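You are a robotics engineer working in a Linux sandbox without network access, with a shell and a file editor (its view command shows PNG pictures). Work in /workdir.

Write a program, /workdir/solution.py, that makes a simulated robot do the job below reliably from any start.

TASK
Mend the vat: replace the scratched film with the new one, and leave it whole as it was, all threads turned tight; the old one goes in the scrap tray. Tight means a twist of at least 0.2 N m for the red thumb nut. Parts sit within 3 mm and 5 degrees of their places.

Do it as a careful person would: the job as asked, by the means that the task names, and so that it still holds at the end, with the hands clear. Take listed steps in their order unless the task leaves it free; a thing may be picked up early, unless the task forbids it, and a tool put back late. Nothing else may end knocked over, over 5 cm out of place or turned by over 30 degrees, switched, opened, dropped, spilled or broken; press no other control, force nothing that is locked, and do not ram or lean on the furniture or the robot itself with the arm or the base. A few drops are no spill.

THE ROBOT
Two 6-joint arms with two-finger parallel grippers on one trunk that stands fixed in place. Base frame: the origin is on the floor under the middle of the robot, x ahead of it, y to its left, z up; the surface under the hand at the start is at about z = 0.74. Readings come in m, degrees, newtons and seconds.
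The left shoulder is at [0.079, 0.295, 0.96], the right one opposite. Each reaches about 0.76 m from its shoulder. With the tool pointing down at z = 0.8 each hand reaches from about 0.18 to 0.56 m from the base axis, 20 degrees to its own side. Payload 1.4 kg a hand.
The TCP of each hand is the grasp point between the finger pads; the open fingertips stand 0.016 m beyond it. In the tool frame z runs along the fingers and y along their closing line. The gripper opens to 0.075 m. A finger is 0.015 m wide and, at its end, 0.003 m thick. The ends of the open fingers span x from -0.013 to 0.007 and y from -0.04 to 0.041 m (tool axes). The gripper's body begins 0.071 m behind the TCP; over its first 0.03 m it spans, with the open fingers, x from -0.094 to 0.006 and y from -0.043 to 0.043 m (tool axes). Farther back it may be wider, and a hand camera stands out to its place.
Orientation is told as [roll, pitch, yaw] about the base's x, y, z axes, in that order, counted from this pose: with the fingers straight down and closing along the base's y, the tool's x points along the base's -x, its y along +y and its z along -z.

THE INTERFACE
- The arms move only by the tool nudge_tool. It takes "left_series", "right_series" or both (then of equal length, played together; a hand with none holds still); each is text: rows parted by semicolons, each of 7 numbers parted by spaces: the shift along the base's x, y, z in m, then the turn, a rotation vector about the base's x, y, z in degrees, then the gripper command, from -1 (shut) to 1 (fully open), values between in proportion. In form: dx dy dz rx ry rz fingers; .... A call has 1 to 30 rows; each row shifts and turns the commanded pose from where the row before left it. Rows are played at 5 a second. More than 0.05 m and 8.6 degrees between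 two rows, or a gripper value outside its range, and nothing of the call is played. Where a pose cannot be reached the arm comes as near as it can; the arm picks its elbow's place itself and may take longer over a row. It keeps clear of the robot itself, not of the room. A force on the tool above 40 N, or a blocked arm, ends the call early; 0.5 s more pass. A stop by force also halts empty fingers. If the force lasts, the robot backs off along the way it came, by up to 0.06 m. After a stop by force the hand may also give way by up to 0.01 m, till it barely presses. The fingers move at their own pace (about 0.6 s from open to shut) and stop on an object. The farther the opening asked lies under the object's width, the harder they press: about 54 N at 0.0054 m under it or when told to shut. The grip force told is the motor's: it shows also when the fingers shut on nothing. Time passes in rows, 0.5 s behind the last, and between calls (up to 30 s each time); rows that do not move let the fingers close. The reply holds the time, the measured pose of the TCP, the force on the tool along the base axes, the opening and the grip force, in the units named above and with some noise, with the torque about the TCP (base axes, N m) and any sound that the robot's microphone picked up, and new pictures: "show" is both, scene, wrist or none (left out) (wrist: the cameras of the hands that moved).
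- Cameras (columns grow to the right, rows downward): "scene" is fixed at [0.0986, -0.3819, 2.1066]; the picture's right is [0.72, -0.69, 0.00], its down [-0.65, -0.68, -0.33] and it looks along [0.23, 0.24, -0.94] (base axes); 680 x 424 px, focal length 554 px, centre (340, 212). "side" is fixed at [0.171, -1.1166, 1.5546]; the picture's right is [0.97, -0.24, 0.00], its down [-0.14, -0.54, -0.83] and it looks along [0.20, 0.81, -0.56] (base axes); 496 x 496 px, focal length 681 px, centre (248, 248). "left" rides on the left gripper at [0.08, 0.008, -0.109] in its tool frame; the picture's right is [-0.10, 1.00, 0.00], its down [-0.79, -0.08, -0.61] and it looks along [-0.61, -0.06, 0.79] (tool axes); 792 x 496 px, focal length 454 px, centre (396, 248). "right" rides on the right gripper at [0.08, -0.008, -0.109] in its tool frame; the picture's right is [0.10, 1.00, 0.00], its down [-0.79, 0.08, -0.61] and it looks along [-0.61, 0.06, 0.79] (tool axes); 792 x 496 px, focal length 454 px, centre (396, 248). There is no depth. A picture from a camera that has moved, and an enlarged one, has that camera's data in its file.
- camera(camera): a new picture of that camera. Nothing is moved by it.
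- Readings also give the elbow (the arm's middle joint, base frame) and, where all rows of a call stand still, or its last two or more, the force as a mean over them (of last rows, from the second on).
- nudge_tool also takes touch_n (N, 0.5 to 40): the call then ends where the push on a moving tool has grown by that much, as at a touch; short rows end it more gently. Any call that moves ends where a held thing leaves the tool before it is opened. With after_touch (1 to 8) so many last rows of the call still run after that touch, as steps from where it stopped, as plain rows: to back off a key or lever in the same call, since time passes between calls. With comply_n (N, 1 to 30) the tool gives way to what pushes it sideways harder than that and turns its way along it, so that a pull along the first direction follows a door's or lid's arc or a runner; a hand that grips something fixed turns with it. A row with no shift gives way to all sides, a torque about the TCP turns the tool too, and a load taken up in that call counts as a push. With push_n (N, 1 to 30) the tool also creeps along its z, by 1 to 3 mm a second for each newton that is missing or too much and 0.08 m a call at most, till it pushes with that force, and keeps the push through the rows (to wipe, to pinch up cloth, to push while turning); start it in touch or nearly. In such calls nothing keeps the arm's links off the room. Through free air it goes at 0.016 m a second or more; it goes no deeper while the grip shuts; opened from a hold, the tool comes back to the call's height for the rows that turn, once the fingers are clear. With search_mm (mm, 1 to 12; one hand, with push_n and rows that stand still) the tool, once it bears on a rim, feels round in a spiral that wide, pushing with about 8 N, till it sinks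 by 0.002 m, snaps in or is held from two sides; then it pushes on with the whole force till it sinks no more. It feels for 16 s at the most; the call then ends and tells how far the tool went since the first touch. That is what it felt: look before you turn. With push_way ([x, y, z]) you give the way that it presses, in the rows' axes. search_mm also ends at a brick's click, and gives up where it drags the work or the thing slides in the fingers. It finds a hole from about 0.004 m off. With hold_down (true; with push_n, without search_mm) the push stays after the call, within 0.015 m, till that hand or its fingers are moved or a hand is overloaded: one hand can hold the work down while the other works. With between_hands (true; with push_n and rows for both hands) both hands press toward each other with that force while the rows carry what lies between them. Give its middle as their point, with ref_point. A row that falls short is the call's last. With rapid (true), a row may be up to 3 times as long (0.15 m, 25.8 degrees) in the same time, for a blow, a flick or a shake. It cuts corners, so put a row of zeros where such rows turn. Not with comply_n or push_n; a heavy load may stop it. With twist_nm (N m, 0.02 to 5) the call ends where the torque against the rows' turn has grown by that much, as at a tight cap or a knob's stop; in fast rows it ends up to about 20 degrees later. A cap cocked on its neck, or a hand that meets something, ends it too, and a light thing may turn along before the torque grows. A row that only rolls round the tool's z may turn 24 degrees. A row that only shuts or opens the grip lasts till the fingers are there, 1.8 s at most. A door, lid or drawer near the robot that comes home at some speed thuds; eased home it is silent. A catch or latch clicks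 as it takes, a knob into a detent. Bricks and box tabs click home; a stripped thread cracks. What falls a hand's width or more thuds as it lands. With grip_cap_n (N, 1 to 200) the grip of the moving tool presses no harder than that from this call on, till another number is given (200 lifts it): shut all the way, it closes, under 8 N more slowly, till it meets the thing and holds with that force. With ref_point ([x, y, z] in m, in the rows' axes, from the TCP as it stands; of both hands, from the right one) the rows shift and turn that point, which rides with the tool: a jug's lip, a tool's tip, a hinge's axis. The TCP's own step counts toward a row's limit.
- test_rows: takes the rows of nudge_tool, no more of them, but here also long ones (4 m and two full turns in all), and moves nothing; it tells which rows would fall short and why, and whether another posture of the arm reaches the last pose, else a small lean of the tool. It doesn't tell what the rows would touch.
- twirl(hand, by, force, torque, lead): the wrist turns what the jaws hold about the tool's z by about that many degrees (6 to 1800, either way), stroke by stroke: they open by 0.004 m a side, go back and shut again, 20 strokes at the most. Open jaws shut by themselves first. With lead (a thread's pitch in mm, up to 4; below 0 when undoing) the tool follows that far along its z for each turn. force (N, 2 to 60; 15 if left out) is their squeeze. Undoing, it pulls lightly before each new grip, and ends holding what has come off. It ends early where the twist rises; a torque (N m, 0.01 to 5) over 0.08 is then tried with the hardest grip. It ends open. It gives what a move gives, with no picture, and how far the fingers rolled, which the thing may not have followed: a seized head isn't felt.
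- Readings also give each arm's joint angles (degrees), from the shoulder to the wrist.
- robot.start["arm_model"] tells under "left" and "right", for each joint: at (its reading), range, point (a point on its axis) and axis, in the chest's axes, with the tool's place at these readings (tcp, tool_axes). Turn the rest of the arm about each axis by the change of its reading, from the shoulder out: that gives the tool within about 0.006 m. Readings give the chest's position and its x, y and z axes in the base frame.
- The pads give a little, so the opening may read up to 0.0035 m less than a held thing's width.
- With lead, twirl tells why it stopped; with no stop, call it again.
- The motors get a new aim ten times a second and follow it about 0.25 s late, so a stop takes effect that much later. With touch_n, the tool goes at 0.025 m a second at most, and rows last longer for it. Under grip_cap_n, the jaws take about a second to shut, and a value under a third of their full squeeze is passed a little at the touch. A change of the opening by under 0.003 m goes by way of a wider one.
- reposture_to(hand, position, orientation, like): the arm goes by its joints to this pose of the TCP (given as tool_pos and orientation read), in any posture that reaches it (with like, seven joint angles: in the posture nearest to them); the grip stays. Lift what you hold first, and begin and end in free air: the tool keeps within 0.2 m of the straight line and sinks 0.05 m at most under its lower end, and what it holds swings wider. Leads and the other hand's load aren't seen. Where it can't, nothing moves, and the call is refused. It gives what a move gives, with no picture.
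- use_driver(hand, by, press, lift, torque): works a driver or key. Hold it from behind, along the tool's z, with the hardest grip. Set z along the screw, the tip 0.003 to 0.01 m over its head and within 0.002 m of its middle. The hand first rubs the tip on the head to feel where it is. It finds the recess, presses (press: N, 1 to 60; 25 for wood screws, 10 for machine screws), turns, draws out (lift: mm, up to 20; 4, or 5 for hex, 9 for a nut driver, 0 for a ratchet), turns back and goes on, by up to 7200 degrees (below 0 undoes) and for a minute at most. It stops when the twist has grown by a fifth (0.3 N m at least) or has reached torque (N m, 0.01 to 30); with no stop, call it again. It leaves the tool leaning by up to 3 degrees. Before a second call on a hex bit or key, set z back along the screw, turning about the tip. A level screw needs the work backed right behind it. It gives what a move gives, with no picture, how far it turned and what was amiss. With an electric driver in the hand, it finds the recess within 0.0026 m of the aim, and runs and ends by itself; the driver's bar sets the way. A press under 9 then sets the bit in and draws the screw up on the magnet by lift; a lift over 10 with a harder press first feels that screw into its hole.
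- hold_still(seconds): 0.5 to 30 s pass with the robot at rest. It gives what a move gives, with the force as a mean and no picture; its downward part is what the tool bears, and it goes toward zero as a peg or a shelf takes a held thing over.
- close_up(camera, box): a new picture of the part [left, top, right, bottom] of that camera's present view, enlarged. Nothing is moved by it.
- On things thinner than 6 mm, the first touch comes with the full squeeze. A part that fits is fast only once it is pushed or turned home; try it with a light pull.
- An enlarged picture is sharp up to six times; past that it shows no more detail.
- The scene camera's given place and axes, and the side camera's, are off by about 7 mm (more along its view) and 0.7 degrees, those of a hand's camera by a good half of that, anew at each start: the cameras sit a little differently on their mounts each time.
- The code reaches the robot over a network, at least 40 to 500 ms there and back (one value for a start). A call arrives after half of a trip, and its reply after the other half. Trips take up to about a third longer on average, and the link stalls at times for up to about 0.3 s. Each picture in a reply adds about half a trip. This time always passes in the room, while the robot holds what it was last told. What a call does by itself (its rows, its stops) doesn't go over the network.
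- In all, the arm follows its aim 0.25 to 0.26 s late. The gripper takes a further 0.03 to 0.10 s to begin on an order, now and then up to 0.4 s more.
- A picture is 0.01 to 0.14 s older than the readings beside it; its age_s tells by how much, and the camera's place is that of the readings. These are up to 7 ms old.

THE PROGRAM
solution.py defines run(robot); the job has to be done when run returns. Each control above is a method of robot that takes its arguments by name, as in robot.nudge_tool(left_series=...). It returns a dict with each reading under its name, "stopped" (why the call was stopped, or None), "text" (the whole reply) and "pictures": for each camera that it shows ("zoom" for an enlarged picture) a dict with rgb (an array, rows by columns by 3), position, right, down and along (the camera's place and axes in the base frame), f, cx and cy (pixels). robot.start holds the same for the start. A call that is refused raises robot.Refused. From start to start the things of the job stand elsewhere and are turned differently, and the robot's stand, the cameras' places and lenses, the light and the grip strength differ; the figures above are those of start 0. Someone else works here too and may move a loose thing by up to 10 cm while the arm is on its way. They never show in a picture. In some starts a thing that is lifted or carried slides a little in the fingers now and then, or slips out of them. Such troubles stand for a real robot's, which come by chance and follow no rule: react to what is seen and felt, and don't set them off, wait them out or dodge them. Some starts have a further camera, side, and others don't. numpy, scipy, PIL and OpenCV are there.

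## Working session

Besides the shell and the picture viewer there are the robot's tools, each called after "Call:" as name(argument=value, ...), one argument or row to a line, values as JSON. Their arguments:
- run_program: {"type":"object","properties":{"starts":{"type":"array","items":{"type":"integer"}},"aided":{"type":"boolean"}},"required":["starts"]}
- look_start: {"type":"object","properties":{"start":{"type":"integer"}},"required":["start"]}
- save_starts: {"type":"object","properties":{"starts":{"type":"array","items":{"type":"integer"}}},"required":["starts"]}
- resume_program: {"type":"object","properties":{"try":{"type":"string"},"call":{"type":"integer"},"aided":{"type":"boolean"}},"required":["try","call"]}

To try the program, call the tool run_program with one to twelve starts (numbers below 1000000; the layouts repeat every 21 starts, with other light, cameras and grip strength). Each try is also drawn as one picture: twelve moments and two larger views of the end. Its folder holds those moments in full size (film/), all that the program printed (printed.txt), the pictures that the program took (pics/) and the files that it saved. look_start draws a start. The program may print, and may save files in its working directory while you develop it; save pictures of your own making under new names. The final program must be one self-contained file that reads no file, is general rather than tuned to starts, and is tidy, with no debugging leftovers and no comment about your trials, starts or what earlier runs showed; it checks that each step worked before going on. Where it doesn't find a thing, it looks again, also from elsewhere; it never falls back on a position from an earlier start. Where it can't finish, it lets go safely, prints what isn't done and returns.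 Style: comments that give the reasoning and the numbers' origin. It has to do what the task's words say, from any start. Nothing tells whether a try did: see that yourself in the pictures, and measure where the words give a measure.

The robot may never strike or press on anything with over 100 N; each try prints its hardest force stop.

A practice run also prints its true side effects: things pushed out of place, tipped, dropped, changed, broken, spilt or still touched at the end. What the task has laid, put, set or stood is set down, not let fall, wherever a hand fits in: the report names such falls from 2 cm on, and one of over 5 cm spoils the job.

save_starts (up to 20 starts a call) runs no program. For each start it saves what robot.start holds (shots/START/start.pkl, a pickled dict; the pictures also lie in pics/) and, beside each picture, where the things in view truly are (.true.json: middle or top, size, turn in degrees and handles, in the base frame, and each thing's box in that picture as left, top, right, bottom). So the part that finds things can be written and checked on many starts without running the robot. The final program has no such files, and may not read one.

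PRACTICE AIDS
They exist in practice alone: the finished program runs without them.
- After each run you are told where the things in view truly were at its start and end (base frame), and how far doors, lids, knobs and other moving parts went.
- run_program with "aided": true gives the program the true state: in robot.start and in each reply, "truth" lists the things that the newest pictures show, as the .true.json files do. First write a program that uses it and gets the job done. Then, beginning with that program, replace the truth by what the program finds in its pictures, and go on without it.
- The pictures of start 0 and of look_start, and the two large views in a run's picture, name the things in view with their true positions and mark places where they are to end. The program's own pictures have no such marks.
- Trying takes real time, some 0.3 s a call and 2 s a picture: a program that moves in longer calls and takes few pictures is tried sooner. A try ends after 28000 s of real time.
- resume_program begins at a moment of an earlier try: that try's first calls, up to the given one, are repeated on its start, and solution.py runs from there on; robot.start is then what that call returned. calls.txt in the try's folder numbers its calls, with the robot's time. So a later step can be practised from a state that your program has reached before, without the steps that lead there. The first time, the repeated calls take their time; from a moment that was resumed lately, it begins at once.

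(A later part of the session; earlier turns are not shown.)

Call:
run_program(
  starts=[137,138,139,140,141,142,143,144,145,146,147,148],
)

```text
start 137: the program ran to its end; ended at 1454 s after 741 calls; force stops 0; side effects: none; picture: runs/031_start137/film.png
truly, at the start (base frame, m): vat bottom frame middle [0.473, 0.178, 0.774], turned -104.0 degrees; new film middle [0.313, 0.349, 0.745], turned -80.0 degrees; sealing ring middle [0.473, 0.178, 0.765], turned -104.0 degrees; vat wall middle [0.473, 0.178, 0.784], turned -104.0 degrees; red thumb nut middle [0.497, 0.277, 0.805], turned -104.0 degrees; red thumb nut middle [0.448, 0.079, 0.805], turned -104.0 degrees; scratched film middle [0.473, 0.178, 0.755], turned -104.0 degrees; scrap tray top [0.339, -0.27, 0.744], turned -88.0 degrees; scrap tray middle [0.339, -0.27, 0.752], turned -88.0 degrees
truly, at the end (base frame, m): vat bottom frame middle [0.474, 0.179, 0.774], turned -104.0 degrees; new film middle [0.474, 0.18, 0.755], turned -104.0 degrees; sealing ring middle [0.474, 0.18, 0.765], turned -104.0 degrees; vat wall middle [0.474, 0.178, 0.784], turned -104.0 degrees; red thumb nut middle [0.498, 0.278, 0.805], turned 114.0 degrees; red thumb nut middle [0.45, 0.08, 0.805], turned 87.0 degrees; scratched film middle [0.343, -0.272, 0.749], turned -88.0 degrees; scrap tray top [0.339, -0.27, 0.744], turned -88.0 degrees; yellow flag middle [0.265, 0.628, 0.765], turned -90.0 degrees; keep roof middle [0.35, 0.63, 0.765], turned -86.0 degrees; timbered storey middle [0.44, 0.63, 0.763], turned -98.0 degrees; gate wall middle [0.265, 0.755, 0.766], turned -92.0 degrees; scrap tray middle [0.339, -0.27, 0.752], turned -88.0 degrees; plain wall middle [0.335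, 0.755, 0.766], turned -87.0 degrees; square keep middle [0.53, 0.63, 0.777], turned -84.0 degrees; plain wall middle [0.405, 0.755, 0.766], turned -94.0 degrees
The vat is mended.

start 138: the program ran to its end; ended at 1568 s after 740 calls; force stops 0; side effects: none; picture: runs/031_start138/film.png
truly, at the start (base frame, m): vat bottom frame middle [0.4, 0.135, 0.774], turned -129.0 degrees; new film middle [0.358, 0.355, 0.745], turned -94.0 degrees; sealing ring middle [0.4, 0.135, 0.765], turned -129.0 degrees; vat wall middle [0.4, 0.135, 0.784], turned -129.0 degrees; red thumb nut middle [0.464, 0.215, 0.805], turned -129.0 degrees; red thumb nut middle [0.336, 0.056, 0.805], turned -129.0 degrees; scratched film middle [0.4, 0.135, 0.755], turned -129.0 degrees; scrap tray top [0.366, -0.203, 0.744], turned -63.0 degrees; scrap tray middle [0.366, -0.203, 0.752], turned -63.0 degrees
truly, at the end (base frame, m): vat bottom frame middle [0.399, 0.132, 0.774], turned -129.0 degrees; new film middle [0.398, 0.132, 0.755], turned -129.0 degrees; sealing ring middle [0.398, 0.132, 0.765], turned -129.0 degrees; vat wall middle [0.399, 0.132, 0.784], turned -129.0 degrees; red thumb nut middle [0.464, 0.211, 0.805], turned 86.0 degrees; red thumb nut middle [0.334, 0.053, 0.805], turned 55.0 degrees; scratched film middle [0.366, -0.204, 0.749], turned -64.0 degrees; scrap tray top [0.366, -0.203, 0.744], turned -63.0 degrees; keep roof middle [0.35, 0.73, 0.765], turned -86.0 degrees; scrap tray middle [0.366, -0.203, 0.752], turned -63.0 degrees
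The vat is mended.

start 139: the program ran to its end; ended at 1466 s after 791 calls; force stops 0; side effects: none; picture: runs/031_start139/film.png
truly, at the start (base frame, m): vat bottom frame middle [0.432, 0.119, 0.774], turned -56.0 degrees; new film middle [0.247, 0.249, 0.745], turned -54.0 degrees; sealing ring middle [0.432, 0.119, 0.765], turned -56.0 degrees; vat wall middle [0.432, 0.119, 0.784], turned -56.0 degrees; red thumb nut middle [0.375, 0.204, 0.805], turned -56.0 degrees; red thumb nut middle [0.49, 0.035, 0.805], turned -56.0 degrees; scratched film middle [0.432, 0.119, 0.755], turned -56.0 degrees; scrap tray top [0.662, -0.11, 0.744], turned -56.0 degrees; scrap tray middle [0.662, -0.11, 0.752], turned -56.0 degrees; vat leaflet middle [0.726, 0.29, 0.873], turned -49.0 degrees
truly, at the end (base frame, m): vat bottom frame middle [0.432, 0.119, 0.774], turned -56.0 degrees; new film middle [0.433, 0.118, 0.755], turned -56.0 degrees; sealing ring middle [0.432, 0.119, 0.765], turned -56.0 degrees; vat wall middle [0.433, 0.118, 0.784], turned -56.0 degrees; red thumb nut middle [0.376, 0.204, 0.805], turned 163.0 degrees; red thumb nut middle [0.489, 0.034, 0.805], turned 116.0 degrees; scratched film middle [0.658, -0.108, 0.749], turned -56.0 degrees; scrap tray top [0.662, -0.11, 0.744], turned -56.0 degrees; square keep middle [0.141, 0.679, 0.777], turned -39.0 degrees; plain wall middle [0.014, 0.728, 0.766], turned -43.0 degrees
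The vat is mended.

start 140: the program ran to its end; ended at 1508 s after 723 calls; force stops 0; side effects: none; picture: runs/031_start140/film.png
truly, at the start (base frame, m): vat bottom frame middle [0.409, 0.141, 0.774], turned -92.0 degrees; new film middle [0.281, 0.365, 0.745], turned -75.0 degrees; sealing ring middle [0.409, 0.141, 0.765], turned -92.0 degrees; vat wall middle [0.409, 0.141, 0.784], turned -92.0 degrees; red thumb nut middle [0.412, 0.243, 0.805], turned -92.0 degrees; red thumb nut middle [0.406, 0.039, 0.805], turned -92.0 degrees; scratched film middle [0.409, 0.141, 0.755], turned -92.0 degrees; scrap tray top [0.372, -0.195, 0.744], turned -69.0 degrees; scrap tray middle [0.372, -0.195, 0.752], turned -69.0 degrees; vat leaflet middle [0.659, 0.166, 0.873], turned -80.0 degrees
truly, at the end (base frame, m): vat bottom frame middle [0.408, 0.14, 0.774], turned -93.0 degrees; new film middle [0.407, 0.141, 0.755], turned -93.0 degrees; sealing ring middle [0.408, 0.14, 0.765], turned -93.0 degrees; vat wall middle [0.409, 0.14, 0.784], turned -93.0 degrees; red thumb nut middle [0.414, 0.242, 0.805], turned 127.0 degrees; red thumb nut middle [0.402, 0.038, 0.805], turned 98.0 degrees; scratched film middle [0.374, -0.196, 0.749], turned -69.0 degrees; scrap tray top [0.372, -0.195, 0.744], turned -69.0 degrees; keep roof middle [0.3, 0.68, 0.765], turned -86.0 degrees; timbered storey middle [0.39, 0.68, 0.763], turned -98.0 degrees; square keep middle [0.48, 0.68, 0.777], turned -84.0 degrees; scrap tray middle [0.372, -0.195, 0.752], turned -69.0 degrees
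The vat is mended.

start 141: the program ran to its end; ended at 1367 s after 766 calls; force stops 0; side effects: none; picture: runs/031_start141/film.png
truly, at the start (base frame, m): vat bottom frame middle [0.399, 0.091, 0.774], turned -101.0 degrees; new film middle [0.251, 0.304, 0.745], turned -98.0 degrees; sealing ring middle [0.399, 0.091, 0.765], turned -101.0 degrees; vat wall middle [0.399, 0.091, 0.784], turned -101.0 degrees; red thumb nut middle [0.418, 0.191, 0.805], turned -101.0 degrees; red thumb nut middle [0.38, -0.009, 0.805], turned -101.0 degrees; scratched film middle [0.399, 0.091, 0.755], turned -101.0 degrees; scrap tray top [0.399, -0.24, 0.744], turned -98.0 degrees; scrap tray middle [0.399, -0.24, 0.752], turned -98.0 degrees; vat leaflet middle [0.655, -0.002, 0.873], turned -95.0 degrees
truly, at the end (base frame, m): vat bottom frame middle [0.399, 0.093, 0.774], turned -100.0 degrees; new film middle [0.399, 0.094, 0.755], turned -100.0 degrees; sealing ring middle [0.399, 0.092, 0.765], turned -99.0 degrees; vat wall middle [0.399, 0.093, 0.784], turned -100.0 degrees; red thumb nut middle [0.416, 0.194, 0.805], turned -178.0 degrees; red thumb nut middle [0.382, -0.007, 0.805], turned 85.0 degrees; scratched film middle [0.406, -0.24, 0.749], turned -99.0 degrees; scrap tray top [0.399, -0.24, 0.744], turned -98.0 degrees; scrap tray middle [0.399, -0.24, 0.752], turned -98.0 degrees
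Could not put the old film in the tray this time: stopped in row 11 (right hand): the held thing left the tool; the commanded pose is now the measured one.
The vat is mended.

start 142: the program ran to its end; ended at 1450 s after 796 calls; force stops 0; side effects: none; picture: runs/031_start142/film.png
truly, at the start (base frame, m): vat bottom frame middle [0.48, 0.094, 0.774], turned -116.0 degrees; new film middle [0.416, 0.382, 0.745], turned -90.0 degrees; sealing ring middle [0.48, 0.094, 0.765], turned -116.0 degrees; vat wall middle [0.48, 0.094, 0.784], turned -116.0 degrees; red thumb nut middle [0.524, 0.186, 0.805], turned -116.0 degrees; red thumb nut middle [0.435, 0.002, 0.805], turned -116.0 degrees; scratched film middle [0.48, 0.094, 0.755], turned -116.0 degrees; scrap tray top [0.343, -0.211, 0.744], turned -88.0 degrees; scrap tray middle [0.343, -0.211, 0.752], turned -88.0 degrees; vat leaflet middle [0.746, 0.134, 0.873], turned -88.0 degrees
truly, at the end (base frame, m): vat bottom frame middle [0.48, 0.09, 0.774], turned -117.0 degrees; new film middle [0.481, 0.09, 0.755], turned -117.0 degrees; sealing ring middle [0.48, 0.09, 0.765], turned -117.0 degrees; vat wall middle [0.481, 0.09, 0.784], turned -117.0 degrees; red thumb nut middle [0.526, 0.181, 0.805], turned 113.0 degrees; red thumb nut middle [0.434, -0.001, 0.805], turned 78.0 degrees; scratched film middle [0.347, -0.212, 0.749], turned -88.0 degrees; scrap tray top [0.343, -0.211, 0.744], turned -88.0 degrees; timbered storey middle [0.49, 0.68, 0.763], turned -98.0 degrees; gate wall middle [0.315, 0.805, 0.766], turned -92.0 degrees; scrap tray middle [0.343, -0.211, 0.752], turned -88.0 degrees; plain wall middle [0.385, 0.805, 0.766], turned -87.0 degrees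; plain wall middle [0.455, 0.805, 0.766], turned -94.0 degrees; square keep middle [0.58, 0.68, 0.777], turned -84.0 degrees; orange tray middle [-0.1, -0.66, 0.755], turned -180.0 degrees
The vat is mended.

start 143: the program ran to its end; ended at 1387 s after 800 calls; force stops 0; side effects: none; picture: runs/031_start143/film.png
truly, at the start (base frame, m): vat bottom frame middle [0.52, 0.015, 0.774], turned -104.0 degrees; new film middle [0.395, 0.406, 0.745], turned -99.0 degrees; sealing ring middle [0.52, 0.015, 0.765], turned -104.0 degrees; vat wall middle [0.52, 0.015, 0.784], turned -104.0 degrees; red thumb nut middle [0.545, 0.114, 0.805], turned -104.0 degrees; red thumb nut middle [0.496, -0.084, 0.805], turned -104.0 degrees; scratched film middle [0.52, 0.015, 0.755], turned -104.0 degrees; scrap tray top [0.307, -0.124, 0.744], turned -92.0 degrees; scrap tray middle [0.307, -0.124, 0.752], turned -92.0 degrees; vat leaflet middle [0.741, 0.132, 0.873], turned -85.0 degrees
truly, at the end (base frame, m): vat bottom frame middle [0.521, 0.017, 0.774], turned -104.0 degrees; new film middle [0.522, 0.017, 0.755], turned -104.0 degrees; sealing ring middle [0.522, 0.017, 0.765], turned -104.0 degrees; vat wall middle [0.521, 0.017, 0.784], turned -104.0 degrees; red thumb nut middle [0.546, 0.116, 0.805], turned 115.0 degrees; red thumb nut middle [0.496, -0.082, 0.805], turned 86.0 degrees; scratched film middle [0.31, -0.122, 0.749], turned -93.0 degrees; scrap tray top [0.307, -0.125, 0.744], turned -92.0 degrees; keep roof middle [0.35, 0.73, 0.765], turned -86.0 degrees; timbered storey middle [0.44, 0.73, 0.763], turned -98.0 degrees; square keep middle [0.53, 0.73, 0.777], turned -84.0 degrees; gate wall middle [0.265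, 0.855, 0.766], turned -92.0 degrees; scrap tray middle [0.307, -0.125, 0.752], turned -92.0 degrees
The vat is mended.

start 144: the program ran to its end; ended at 1429 s after 752 calls; force stops 0; side effects: none; picture: runs/031_start144/film.png
truly, at the start (base frame, m): vat bottom frame middle [0.534, 0.117, 0.774], turned -80.0 degrees; new film middle [0.369, 0.356, 0.745], turned -94.0 degrees; sealing ring middle [0.534, 0.117, 0.765], turned -80.0 degrees; vat wall middle [0.534, 0.117, 0.784], turned -80.0 degrees; red thumb nut middle [0.517, 0.218, 0.805], turned -80.0 degrees; red thumb nut middle [0.552, 0.017, 0.805], turned -80.0 degrees; scratched film middle [0.534, 0.117, 0.755], turned -80.0 degrees; scrap tray top [0.474, -0.248, 0.744], turned -98.0 degrees; scrap tray middle [0.474, -0.248, 0.752], turned -98.0 degrees
truly, at the end (base frame, m): vat bottom frame middle [0.536, 0.117, 0.774], turned -80.0 degrees; new film middle [0.536, 0.118, 0.755], turned -80.0 degrees; sealing ring middle [0.537, 0.117, 0.765], turned -80.0 degrees; vat wall middle [0.537, 0.118, 0.784], turned -80.0 degrees; red thumb nut middle [0.518, 0.218, 0.805], turned -151.0 degrees; red thumb nut middle [0.553, 0.017, 0.805], turned 113.0 degrees; scratched film middle [0.477, -0.252, 0.749], turned -98.0 degrees; scrap tray top [0.474, -0.248, 0.744], turned -98.0 degrees; keep roof middle [0.4, 0.68, 0.765], turned -86.0 degrees; timbered storey middle [0.49, 0.68, 0.763], turned -98.0 degrees; scrap tray middle [0.474, -0.248, 0.752], turned -98.0 degrees; square keep middle [0.58, 0.68, 0.777], turned -84.0 degrees
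The vat is mended.

start 145: the program ran to its end; ended at 1435 s after 780 calls; force stops 0; side effects: none; picture: runs/031_start145/film.png
truly, at the start (base frame, m): vat bottom frame middle [0.392, 0.132, 0.774], turned -115.0 degrees; new film middle [0.312, 0.347, 0.745], turned -84.0 degrees; sealing ring middle [0.392, 0.132, 0.765], turned -115.0 degrees; vat wall middle [0.392, 0.132, 0.784], turned -115.0 degrees; red thumb nut middle [0.434, 0.225, 0.805], turned -115.0 degrees; red thumb nut middle [0.349, 0.04, 0.805], turned -115.0 degrees; scratched film middle [0.392, 0.132, 0.755], turned -115.0 degrees; scrap tray top [0.36, -0.186, 0.744], turned -86.0 degrees; scrap tray middle [0.36, -0.186, 0.752], turned -86.0 degrees; vat leaflet middle [0.668, 0.181, 0.873], turned -95.0 degrees
truly, at the end (base frame, m): vat bottom frame middle [0.393, 0.136, 0.774], turned -114.0 degrees; new film middle [0.393, 0.137, 0.755], turned -114.0 degrees; sealing ring middle [0.393, 0.137, 0.765], turned -114.0 degrees; vat wall middle [0.393, 0.135, 0.784], turned -114.0 degrees; red thumb nut middle [0.435, 0.229, 0.805], turned 110.0 degrees; red thumb nut middle [0.351, 0.043, 0.805], turned 83.0 degrees; scratched film middle [0.362, -0.18, 0.749], turned -86.0 degrees; scrap tray top [0.36, -0.186, 0.744], turned -86.0 degrees; square keep middle [0.48, 0.68, 0.777], turned -84.0 degrees; scrap tray middle [0.36, -0.186, 0.752], turned -86.0 degrees
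The vat is mended.

start 146: the program ran to its end; ended at 1846 s after 943 calls; force stops 0; side effects: none; picture: runs/031_start146/film.png
truly, at the start (base frame, m): vat bottom frame middle [0.506, 0.138, 0.774], turned -69.0 degrees; new film middle [0.313, 0.252, 0.745], turned -86.0 degrees; sealing ring middle [0.506, 0.138, 0.765], turned -69.0 degrees; vat wall middle [0.506, 0.138, 0.784], turned -69.0 degrees; red thumb nut middle [0.469, 0.234, 0.805], turned -69.0 degrees; red thumb nut middle [0.542, 0.043, 0.805], turned -69.0 degrees; scratched film middle [0.506, 0.138, 0.755], turned -69.0 degrees; scrap tray top [0.379, -0.196, 0.744], turned -103.0 degrees; scrap tray middle [0.379, -0.196, 0.752], turned -103.0 degrees
truly, at the end (base frame, m): vat bottom frame middle [0.506, 0.138, 0.774], turned -69.0 degrees; new film middle [0.506, 0.139, 0.755], turned -69.0 degrees; sealing ring middle [0.506, 0.139, 0.765], turned -69.0 degrees; vat wall middle [0.505, 0.138, 0.784], turned -69.0 degrees; red thumb nut middle [0.469, 0.233, 0.805], turned 120.0 degrees; red thumb nut middle [0.542, 0.043, 0.805], turned 178.0 degrees; scratched film middle [0.383, -0.197, 0.749], turned -104.0 degrees; scrap tray top [0.379, -0.196, 0.744], turned -103.0 degrees; yellow flag middle [0.265, 0.628, 0.765], turned -90.0 degrees; keep roof middle [0.35, 0.63, 0.765], turned -86.0 degrees; timbered storey middle [0.44, 0.63, 0.763], turned -98.0 degrees; gate wall middle [0.265, 0.755, 0.766], turned -92.0 degrees; plain wall middle [0.335, 0.755, 0.766], turned -87.0 degrees; plain wall middle [0.405, 0.755, 0.766], turned -94.0 degrees; square keep middle [0.53, 0.63, 0.777], turned -84.0 degrees; plain wall middle [0.475,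 0.755, 0.766], turned -88.0 degrees
The vat is mended.

start 147: the program ran to its end; ended at 1836 s after 817 calls; force stops 0; side effects: none; picture: runs/031_start147/film.png
truly, at the start (base frame, m): vat bottom frame middle [0.57, 0.139, 0.774], turned -75.0 degrees; new film middle [0.364, 0.254, 0.745], turned -73.0 degrees; sealing ring middle [0.57, 0.139, 0.765], turned -75.0 degrees; vat wall middle [0.57, 0.139, 0.784], turned -75.0 degrees; red thumb nut middle [0.544, 0.238, 0.805], turned -75.0 degrees; red thumb nut middle [0.597, 0.041, 0.805], turned -75.0 degrees; scratched film middle [0.57, 0.139, 0.755], turned -75.0 degrees; scrap tray top [0.365, -0.321, 0.744], turned -98.0 degrees; scrap tray middle [0.365, -0.321, 0.752], turned -98.0 degrees; keep roof middle [0.4, 0.58, 0.765], turned -86.0 degrees
truly, at the end (base frame, m): vat bottom frame middle [0.557, 0.14, 0.774], turned -75.0 degrees; new film middle [0.557, 0.141, 0.755], turned -75.0 degrees; sealing ring middle [0.556, 0.14, 0.765], turned -75.0 degrees; vat wall middle [0.557, 0.14, 0.784], turned -75.0 degrees; red thumb nut middle [0.53, 0.239, 0.805], turned 112.0 degrees; red thumb nut middle [0.583, 0.042, 0.805], turned -178.0 degrees; scratched film middle [0.37, -0.322, 0.749], turned -98.0 degrees; scrap tray top [0.365, -0.321, 0.744], turned -98.0 degrees; yellow flag middle [0.315, 0.578, 0.765], turned -90.0 degrees; keep roof middle [0.4, 0.58, 0.765], turned -86.0 degrees; gate wall middle [0.315, 0.705, 0.766], turned -92.0 degrees; scrap tray middle [0.365, -0.321, 0.752], turned -98.0 degrees; plain wall middle [0.385, 0.705, 0.766], turned -87.0 degrees; timbered storey middle [0.49, 0.58, 0.763], turned -98.0 degrees; plain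 wall middle [0.455, 0.705, 0.766], turned -94.0 degrees; square keep middle [0.58, 0.58, 0.777], turned -84.0 degrees
Could not put on the sealing ring this time: stopped in row 9 (left hand): the held thing left the tool; the commanded pose is now the measured one.
The vat is mended.

start 148: the program ran to its end; ended at 1522 s after 848 calls; force stops 0; side effects: none; picture: runs/031_start148/film.png
truly, at the start (base frame, m): vat bottom frame middle [0.516, 0.123, 0.774], turned -36.0 degrees; new film middle [0.249, 0.181, 0.745], turned -34.0 degrees; sealing ring middle [0.516, 0.123, 0.765], turned -36.0 degrees; vat wall middle [0.516, 0.123, 0.784], turned -36.0 degrees; red thumb nut middle [0.434, 0.182, 0.805], turned -36.0 degrees; red thumb nut middle [0.599, 0.063, 0.805], turned -36.0 degrees; scratched film middle [0.516, 0.123, 0.755], turned -36.0 degrees; scrap tray top [0.68, -0.128, 0.744], turned -54.0 degrees; vat leaflet middle [0.759, 0.201, 0.873], turned -51.0 degrees
truly, at the end (base frame, m): vat bottom frame middle [0.518, 0.137, 0.774], turned -36.0 degrees; new film middle [0.519, 0.137, 0.755], turned -36.0 degrees; sealing ring middle [0.518, 0.136, 0.765], turned -36.0 degrees; vat wall middle [0.518, 0.137, 0.784], turned -36.0 degrees; red thumb nut middle [0.435, 0.196, 0.805], turned -131.0 degrees; red thumb nut middle [0.6, 0.077, 0.805], turned 128.0 degrees; scratched film middle [0.678, -0.128, 0.749], turned -54.0 degrees; scrap tray top [0.68, -0.128, 0.744], turned -54.0 degrees; square keep middle [0.141, 0.608, 0.777], turned -39.0 degrees; timbered storey middle [0.078, 0.544, 0.763], turned -53.0 degrees; plain wall middle [0.014, 0.658, 0.766], turned -43.0 degrees; plain wall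 middle [-0.035, 0.608, 0.766], turned -49.0 degrees
Could not put on the new film this time: the fingers missed the new film.
Could not put on the new film this time: the new film is not where it should be.
The vat is mended.
```

```bash
cd /workdir && cp solution.py tmp/final_031.py && ls runs/031_start146 | head; tail -5 runs/031_start146/calls.txt | cut -c1-400; grep -ciE "crack|thud" runs/031_start*/calls.txt | head -12
```

```text
calls.txt
film
film.png
pics
printed.txt
solution.py
939 1842.9 s nudge_tool
940 1843.8 s reposture_to
941 1843.9 s close_up
942 1844.9 s close_up
943 1845.4 s close_up
runs/031_start137/calls.txt:0
runs/031_start138/calls.txt:0
runs/031_start139/calls.txt:0
runs/031_start140/calls.txt:0
runs/031_start141/calls.txt:0
runs/031_start142/calls.txt:0
runs/031_start143/calls.txt:0
runs/031_start144/calls.txt:0
runs/031_start145/calls.txt:0
runs/031_start146/calls.txt:0
runs/031_start147/calls.txt:0
runs/031_start148/calls.txt:0
```

View /workdir/runs/031_start146/film.png

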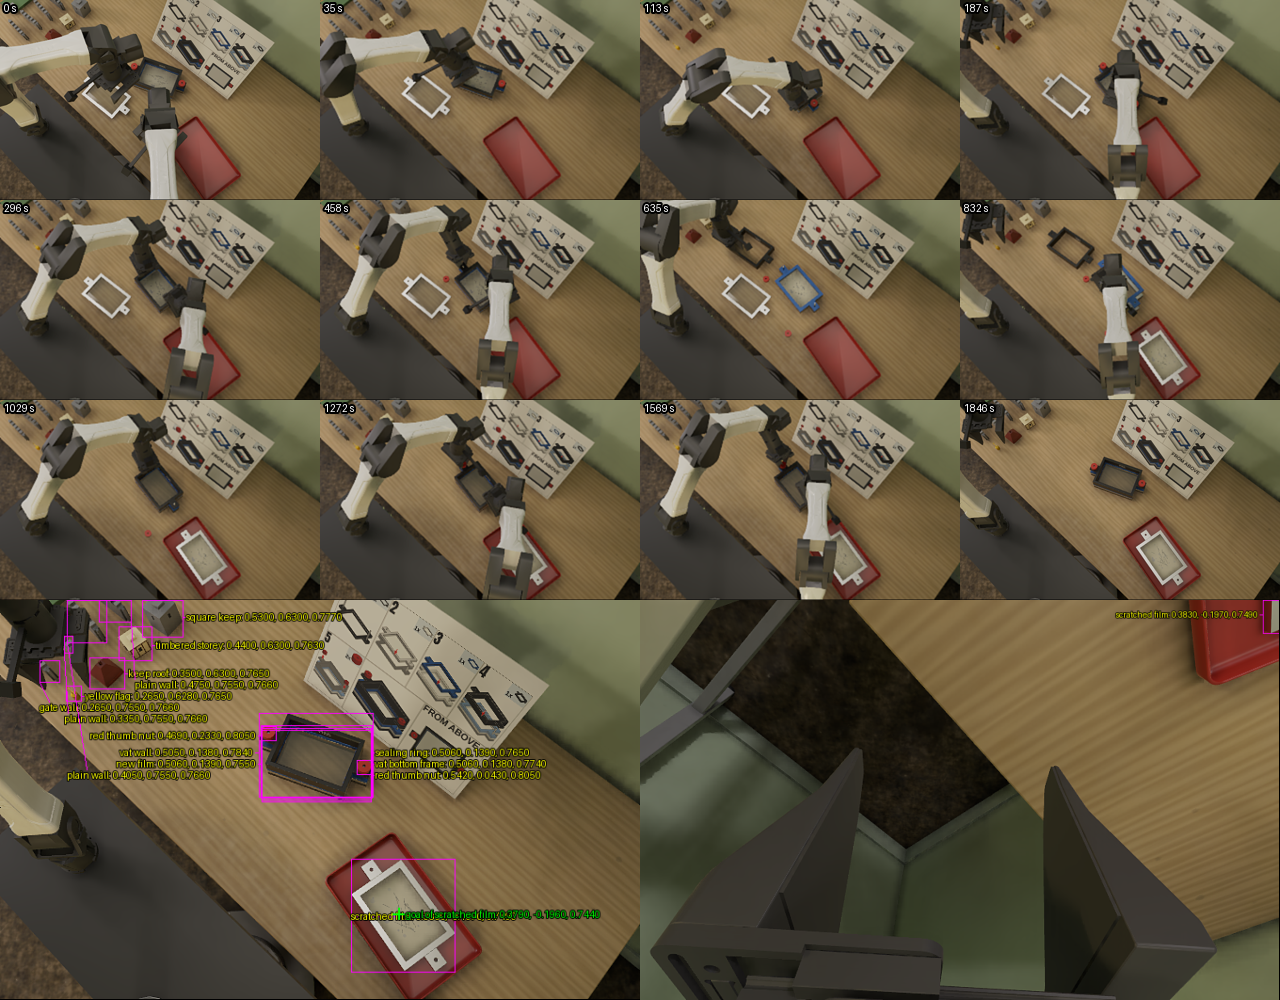

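View /workdir/runs/031_start148/film.png

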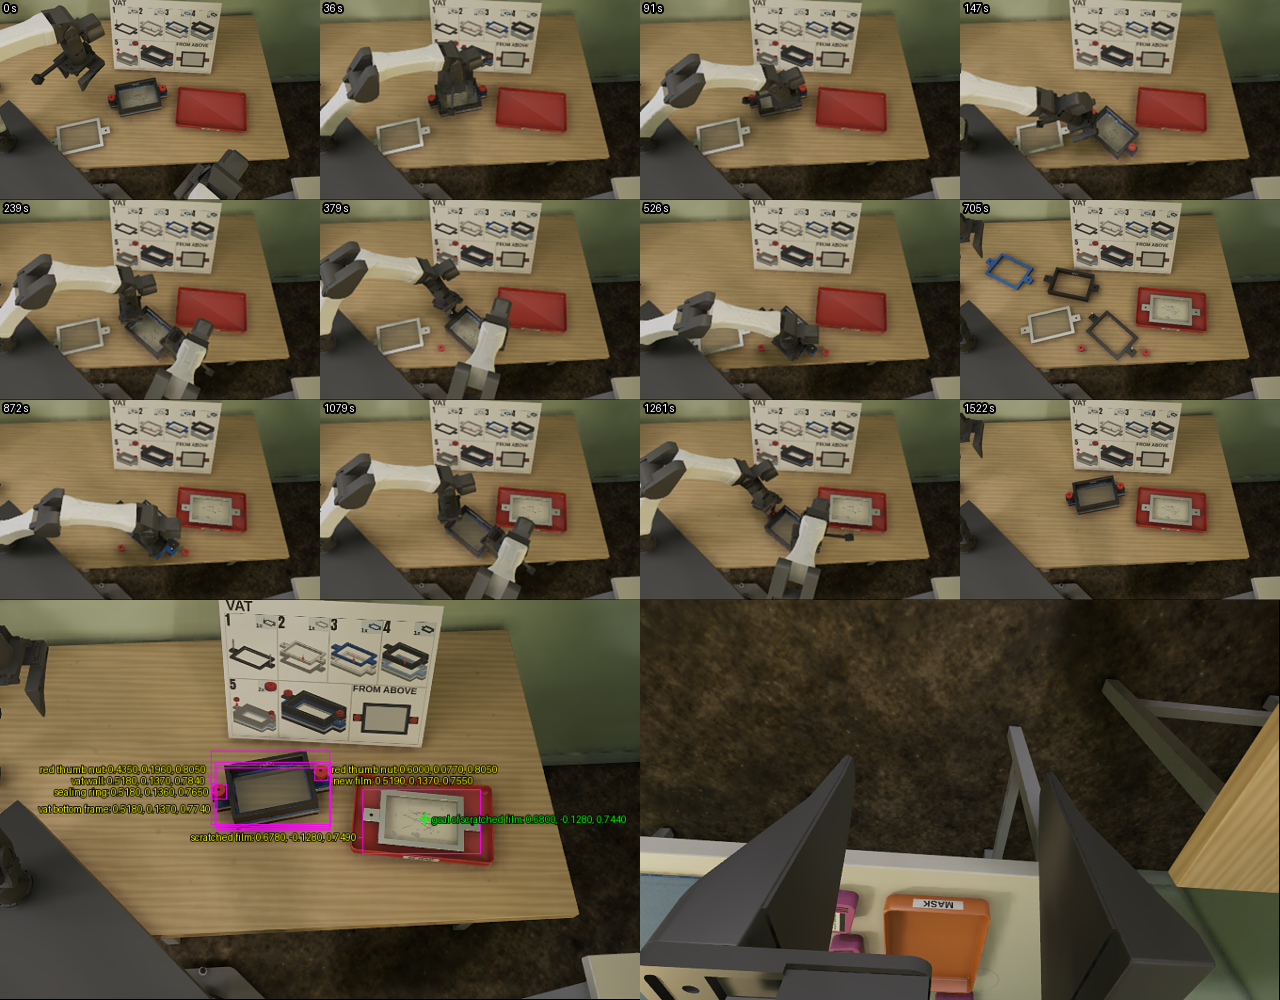

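```bash
cd /workdir && ls runs/031_start148/pics | grep png | tr '\n' ' ' | cut -c1-2500; echo; grep -nE "camera|close_up" runs/031_start148/calls.txt | awk '{printf "%s@%s ",NR,$2}' | cut -c1-1800
```

```text
000_left.png 000_right.png 000_scene.png 000_side.png 008_scene.png 009_scene.png 010_zoom.png 011_scene.png 012_zoom.png 013_scene.png 014_zoom.png 015_zoom.png 021_left.png 028_left.png 034_left.png 040_left.png 045_zoom.png 054_left.png 081_left.png 086_zoom.png 092_left.png 098_left.png 104_left.png 109_left.png 114_zoom.png 115_zoom.png 121_right.png 127_right.png 132_right.png 138_right.png 142_zoom.png 148_right.png 159_left.png 211_left.png 224_left.png 231_left.png 241_right.png 292_right.png 305_right.png 314_left.png 325_left.png 331_left.png 340_left.png 350_left.png 358_left.png 359_zoom.png 364_right.png 374_right.png 387_right.png 393_right.png 403_left.png 414_zoom.png 415_zoom.png 416_zoom.png 417_zoom.png 418_zoom.png 428_left.png 432_scene.png 437_left.png 442_left.png 447_left.png 451_zoom.png 452_zoom.png 453_zoom.png 454_zoom.png 455_zoom.png 461_left.png 470_left.png 489_left.png 497_left.png 507_left.png 524_left.png 532_left.png 541_left.png 552_left.png 558_left.png 568_left.png 591_right.png 601_right.png 619_right.png 628_left.png 712_left.png 720_left.png 730_right.png 802_right.png 809_right.png 821_left.png 876_left.png 888_left.png 901_left.png 905_zoom.png 906_zoom.png 907_zoom.png 

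1@9.7 2@10.0 3@12.6 4@13.6 5@15.1 6@15.6 7@17.1 8@17.7 9@25.3 10@36.3 11@42.9 12@49.6 13@57.8 14@86.1 15@115.6 16@123.3 17@131.3 18@141.3 19@147.5 20@153.9 21@162.4 22@163.1 23@170.7 24@180.0 25@186.3 26@192.6 27@201.0 28@209.9 29@223.2 30@329.1 31@352.7 32@362.1 33@375.2 34@482.1 35@504.7 36@521.0 37@537.8 38@549.4 39@564.9 40@584.7 41@597.3 42@597.7 43@604.9 44@621.6 45@641.0 46@652.3 47@670.0 48@687.0 49@687.5 50@688.0 51@688.5 52@688.8 53@697.1 54@704.6 55@711.8 56@720.2 57@726.2 58@736.9 59@737.4 60@737.8 61@738.4 62@738.6 63@745.8 64@761.9 65@785.3 66@800.7 67@821.2 68@843.1 69@857.9 70@873.6 71@890.5 72@896.4 73@915.1 74@953.8 75@970.8 76@1004.6 77@1017.2 78@1184.4 79@1198.3 80@1211.7 81@1356.1 82@1369.0 83@1384.1 84@1470.5 85@1492.2 86@1513.7 87@1521.2 88@1521.8 89@1522.2 
```

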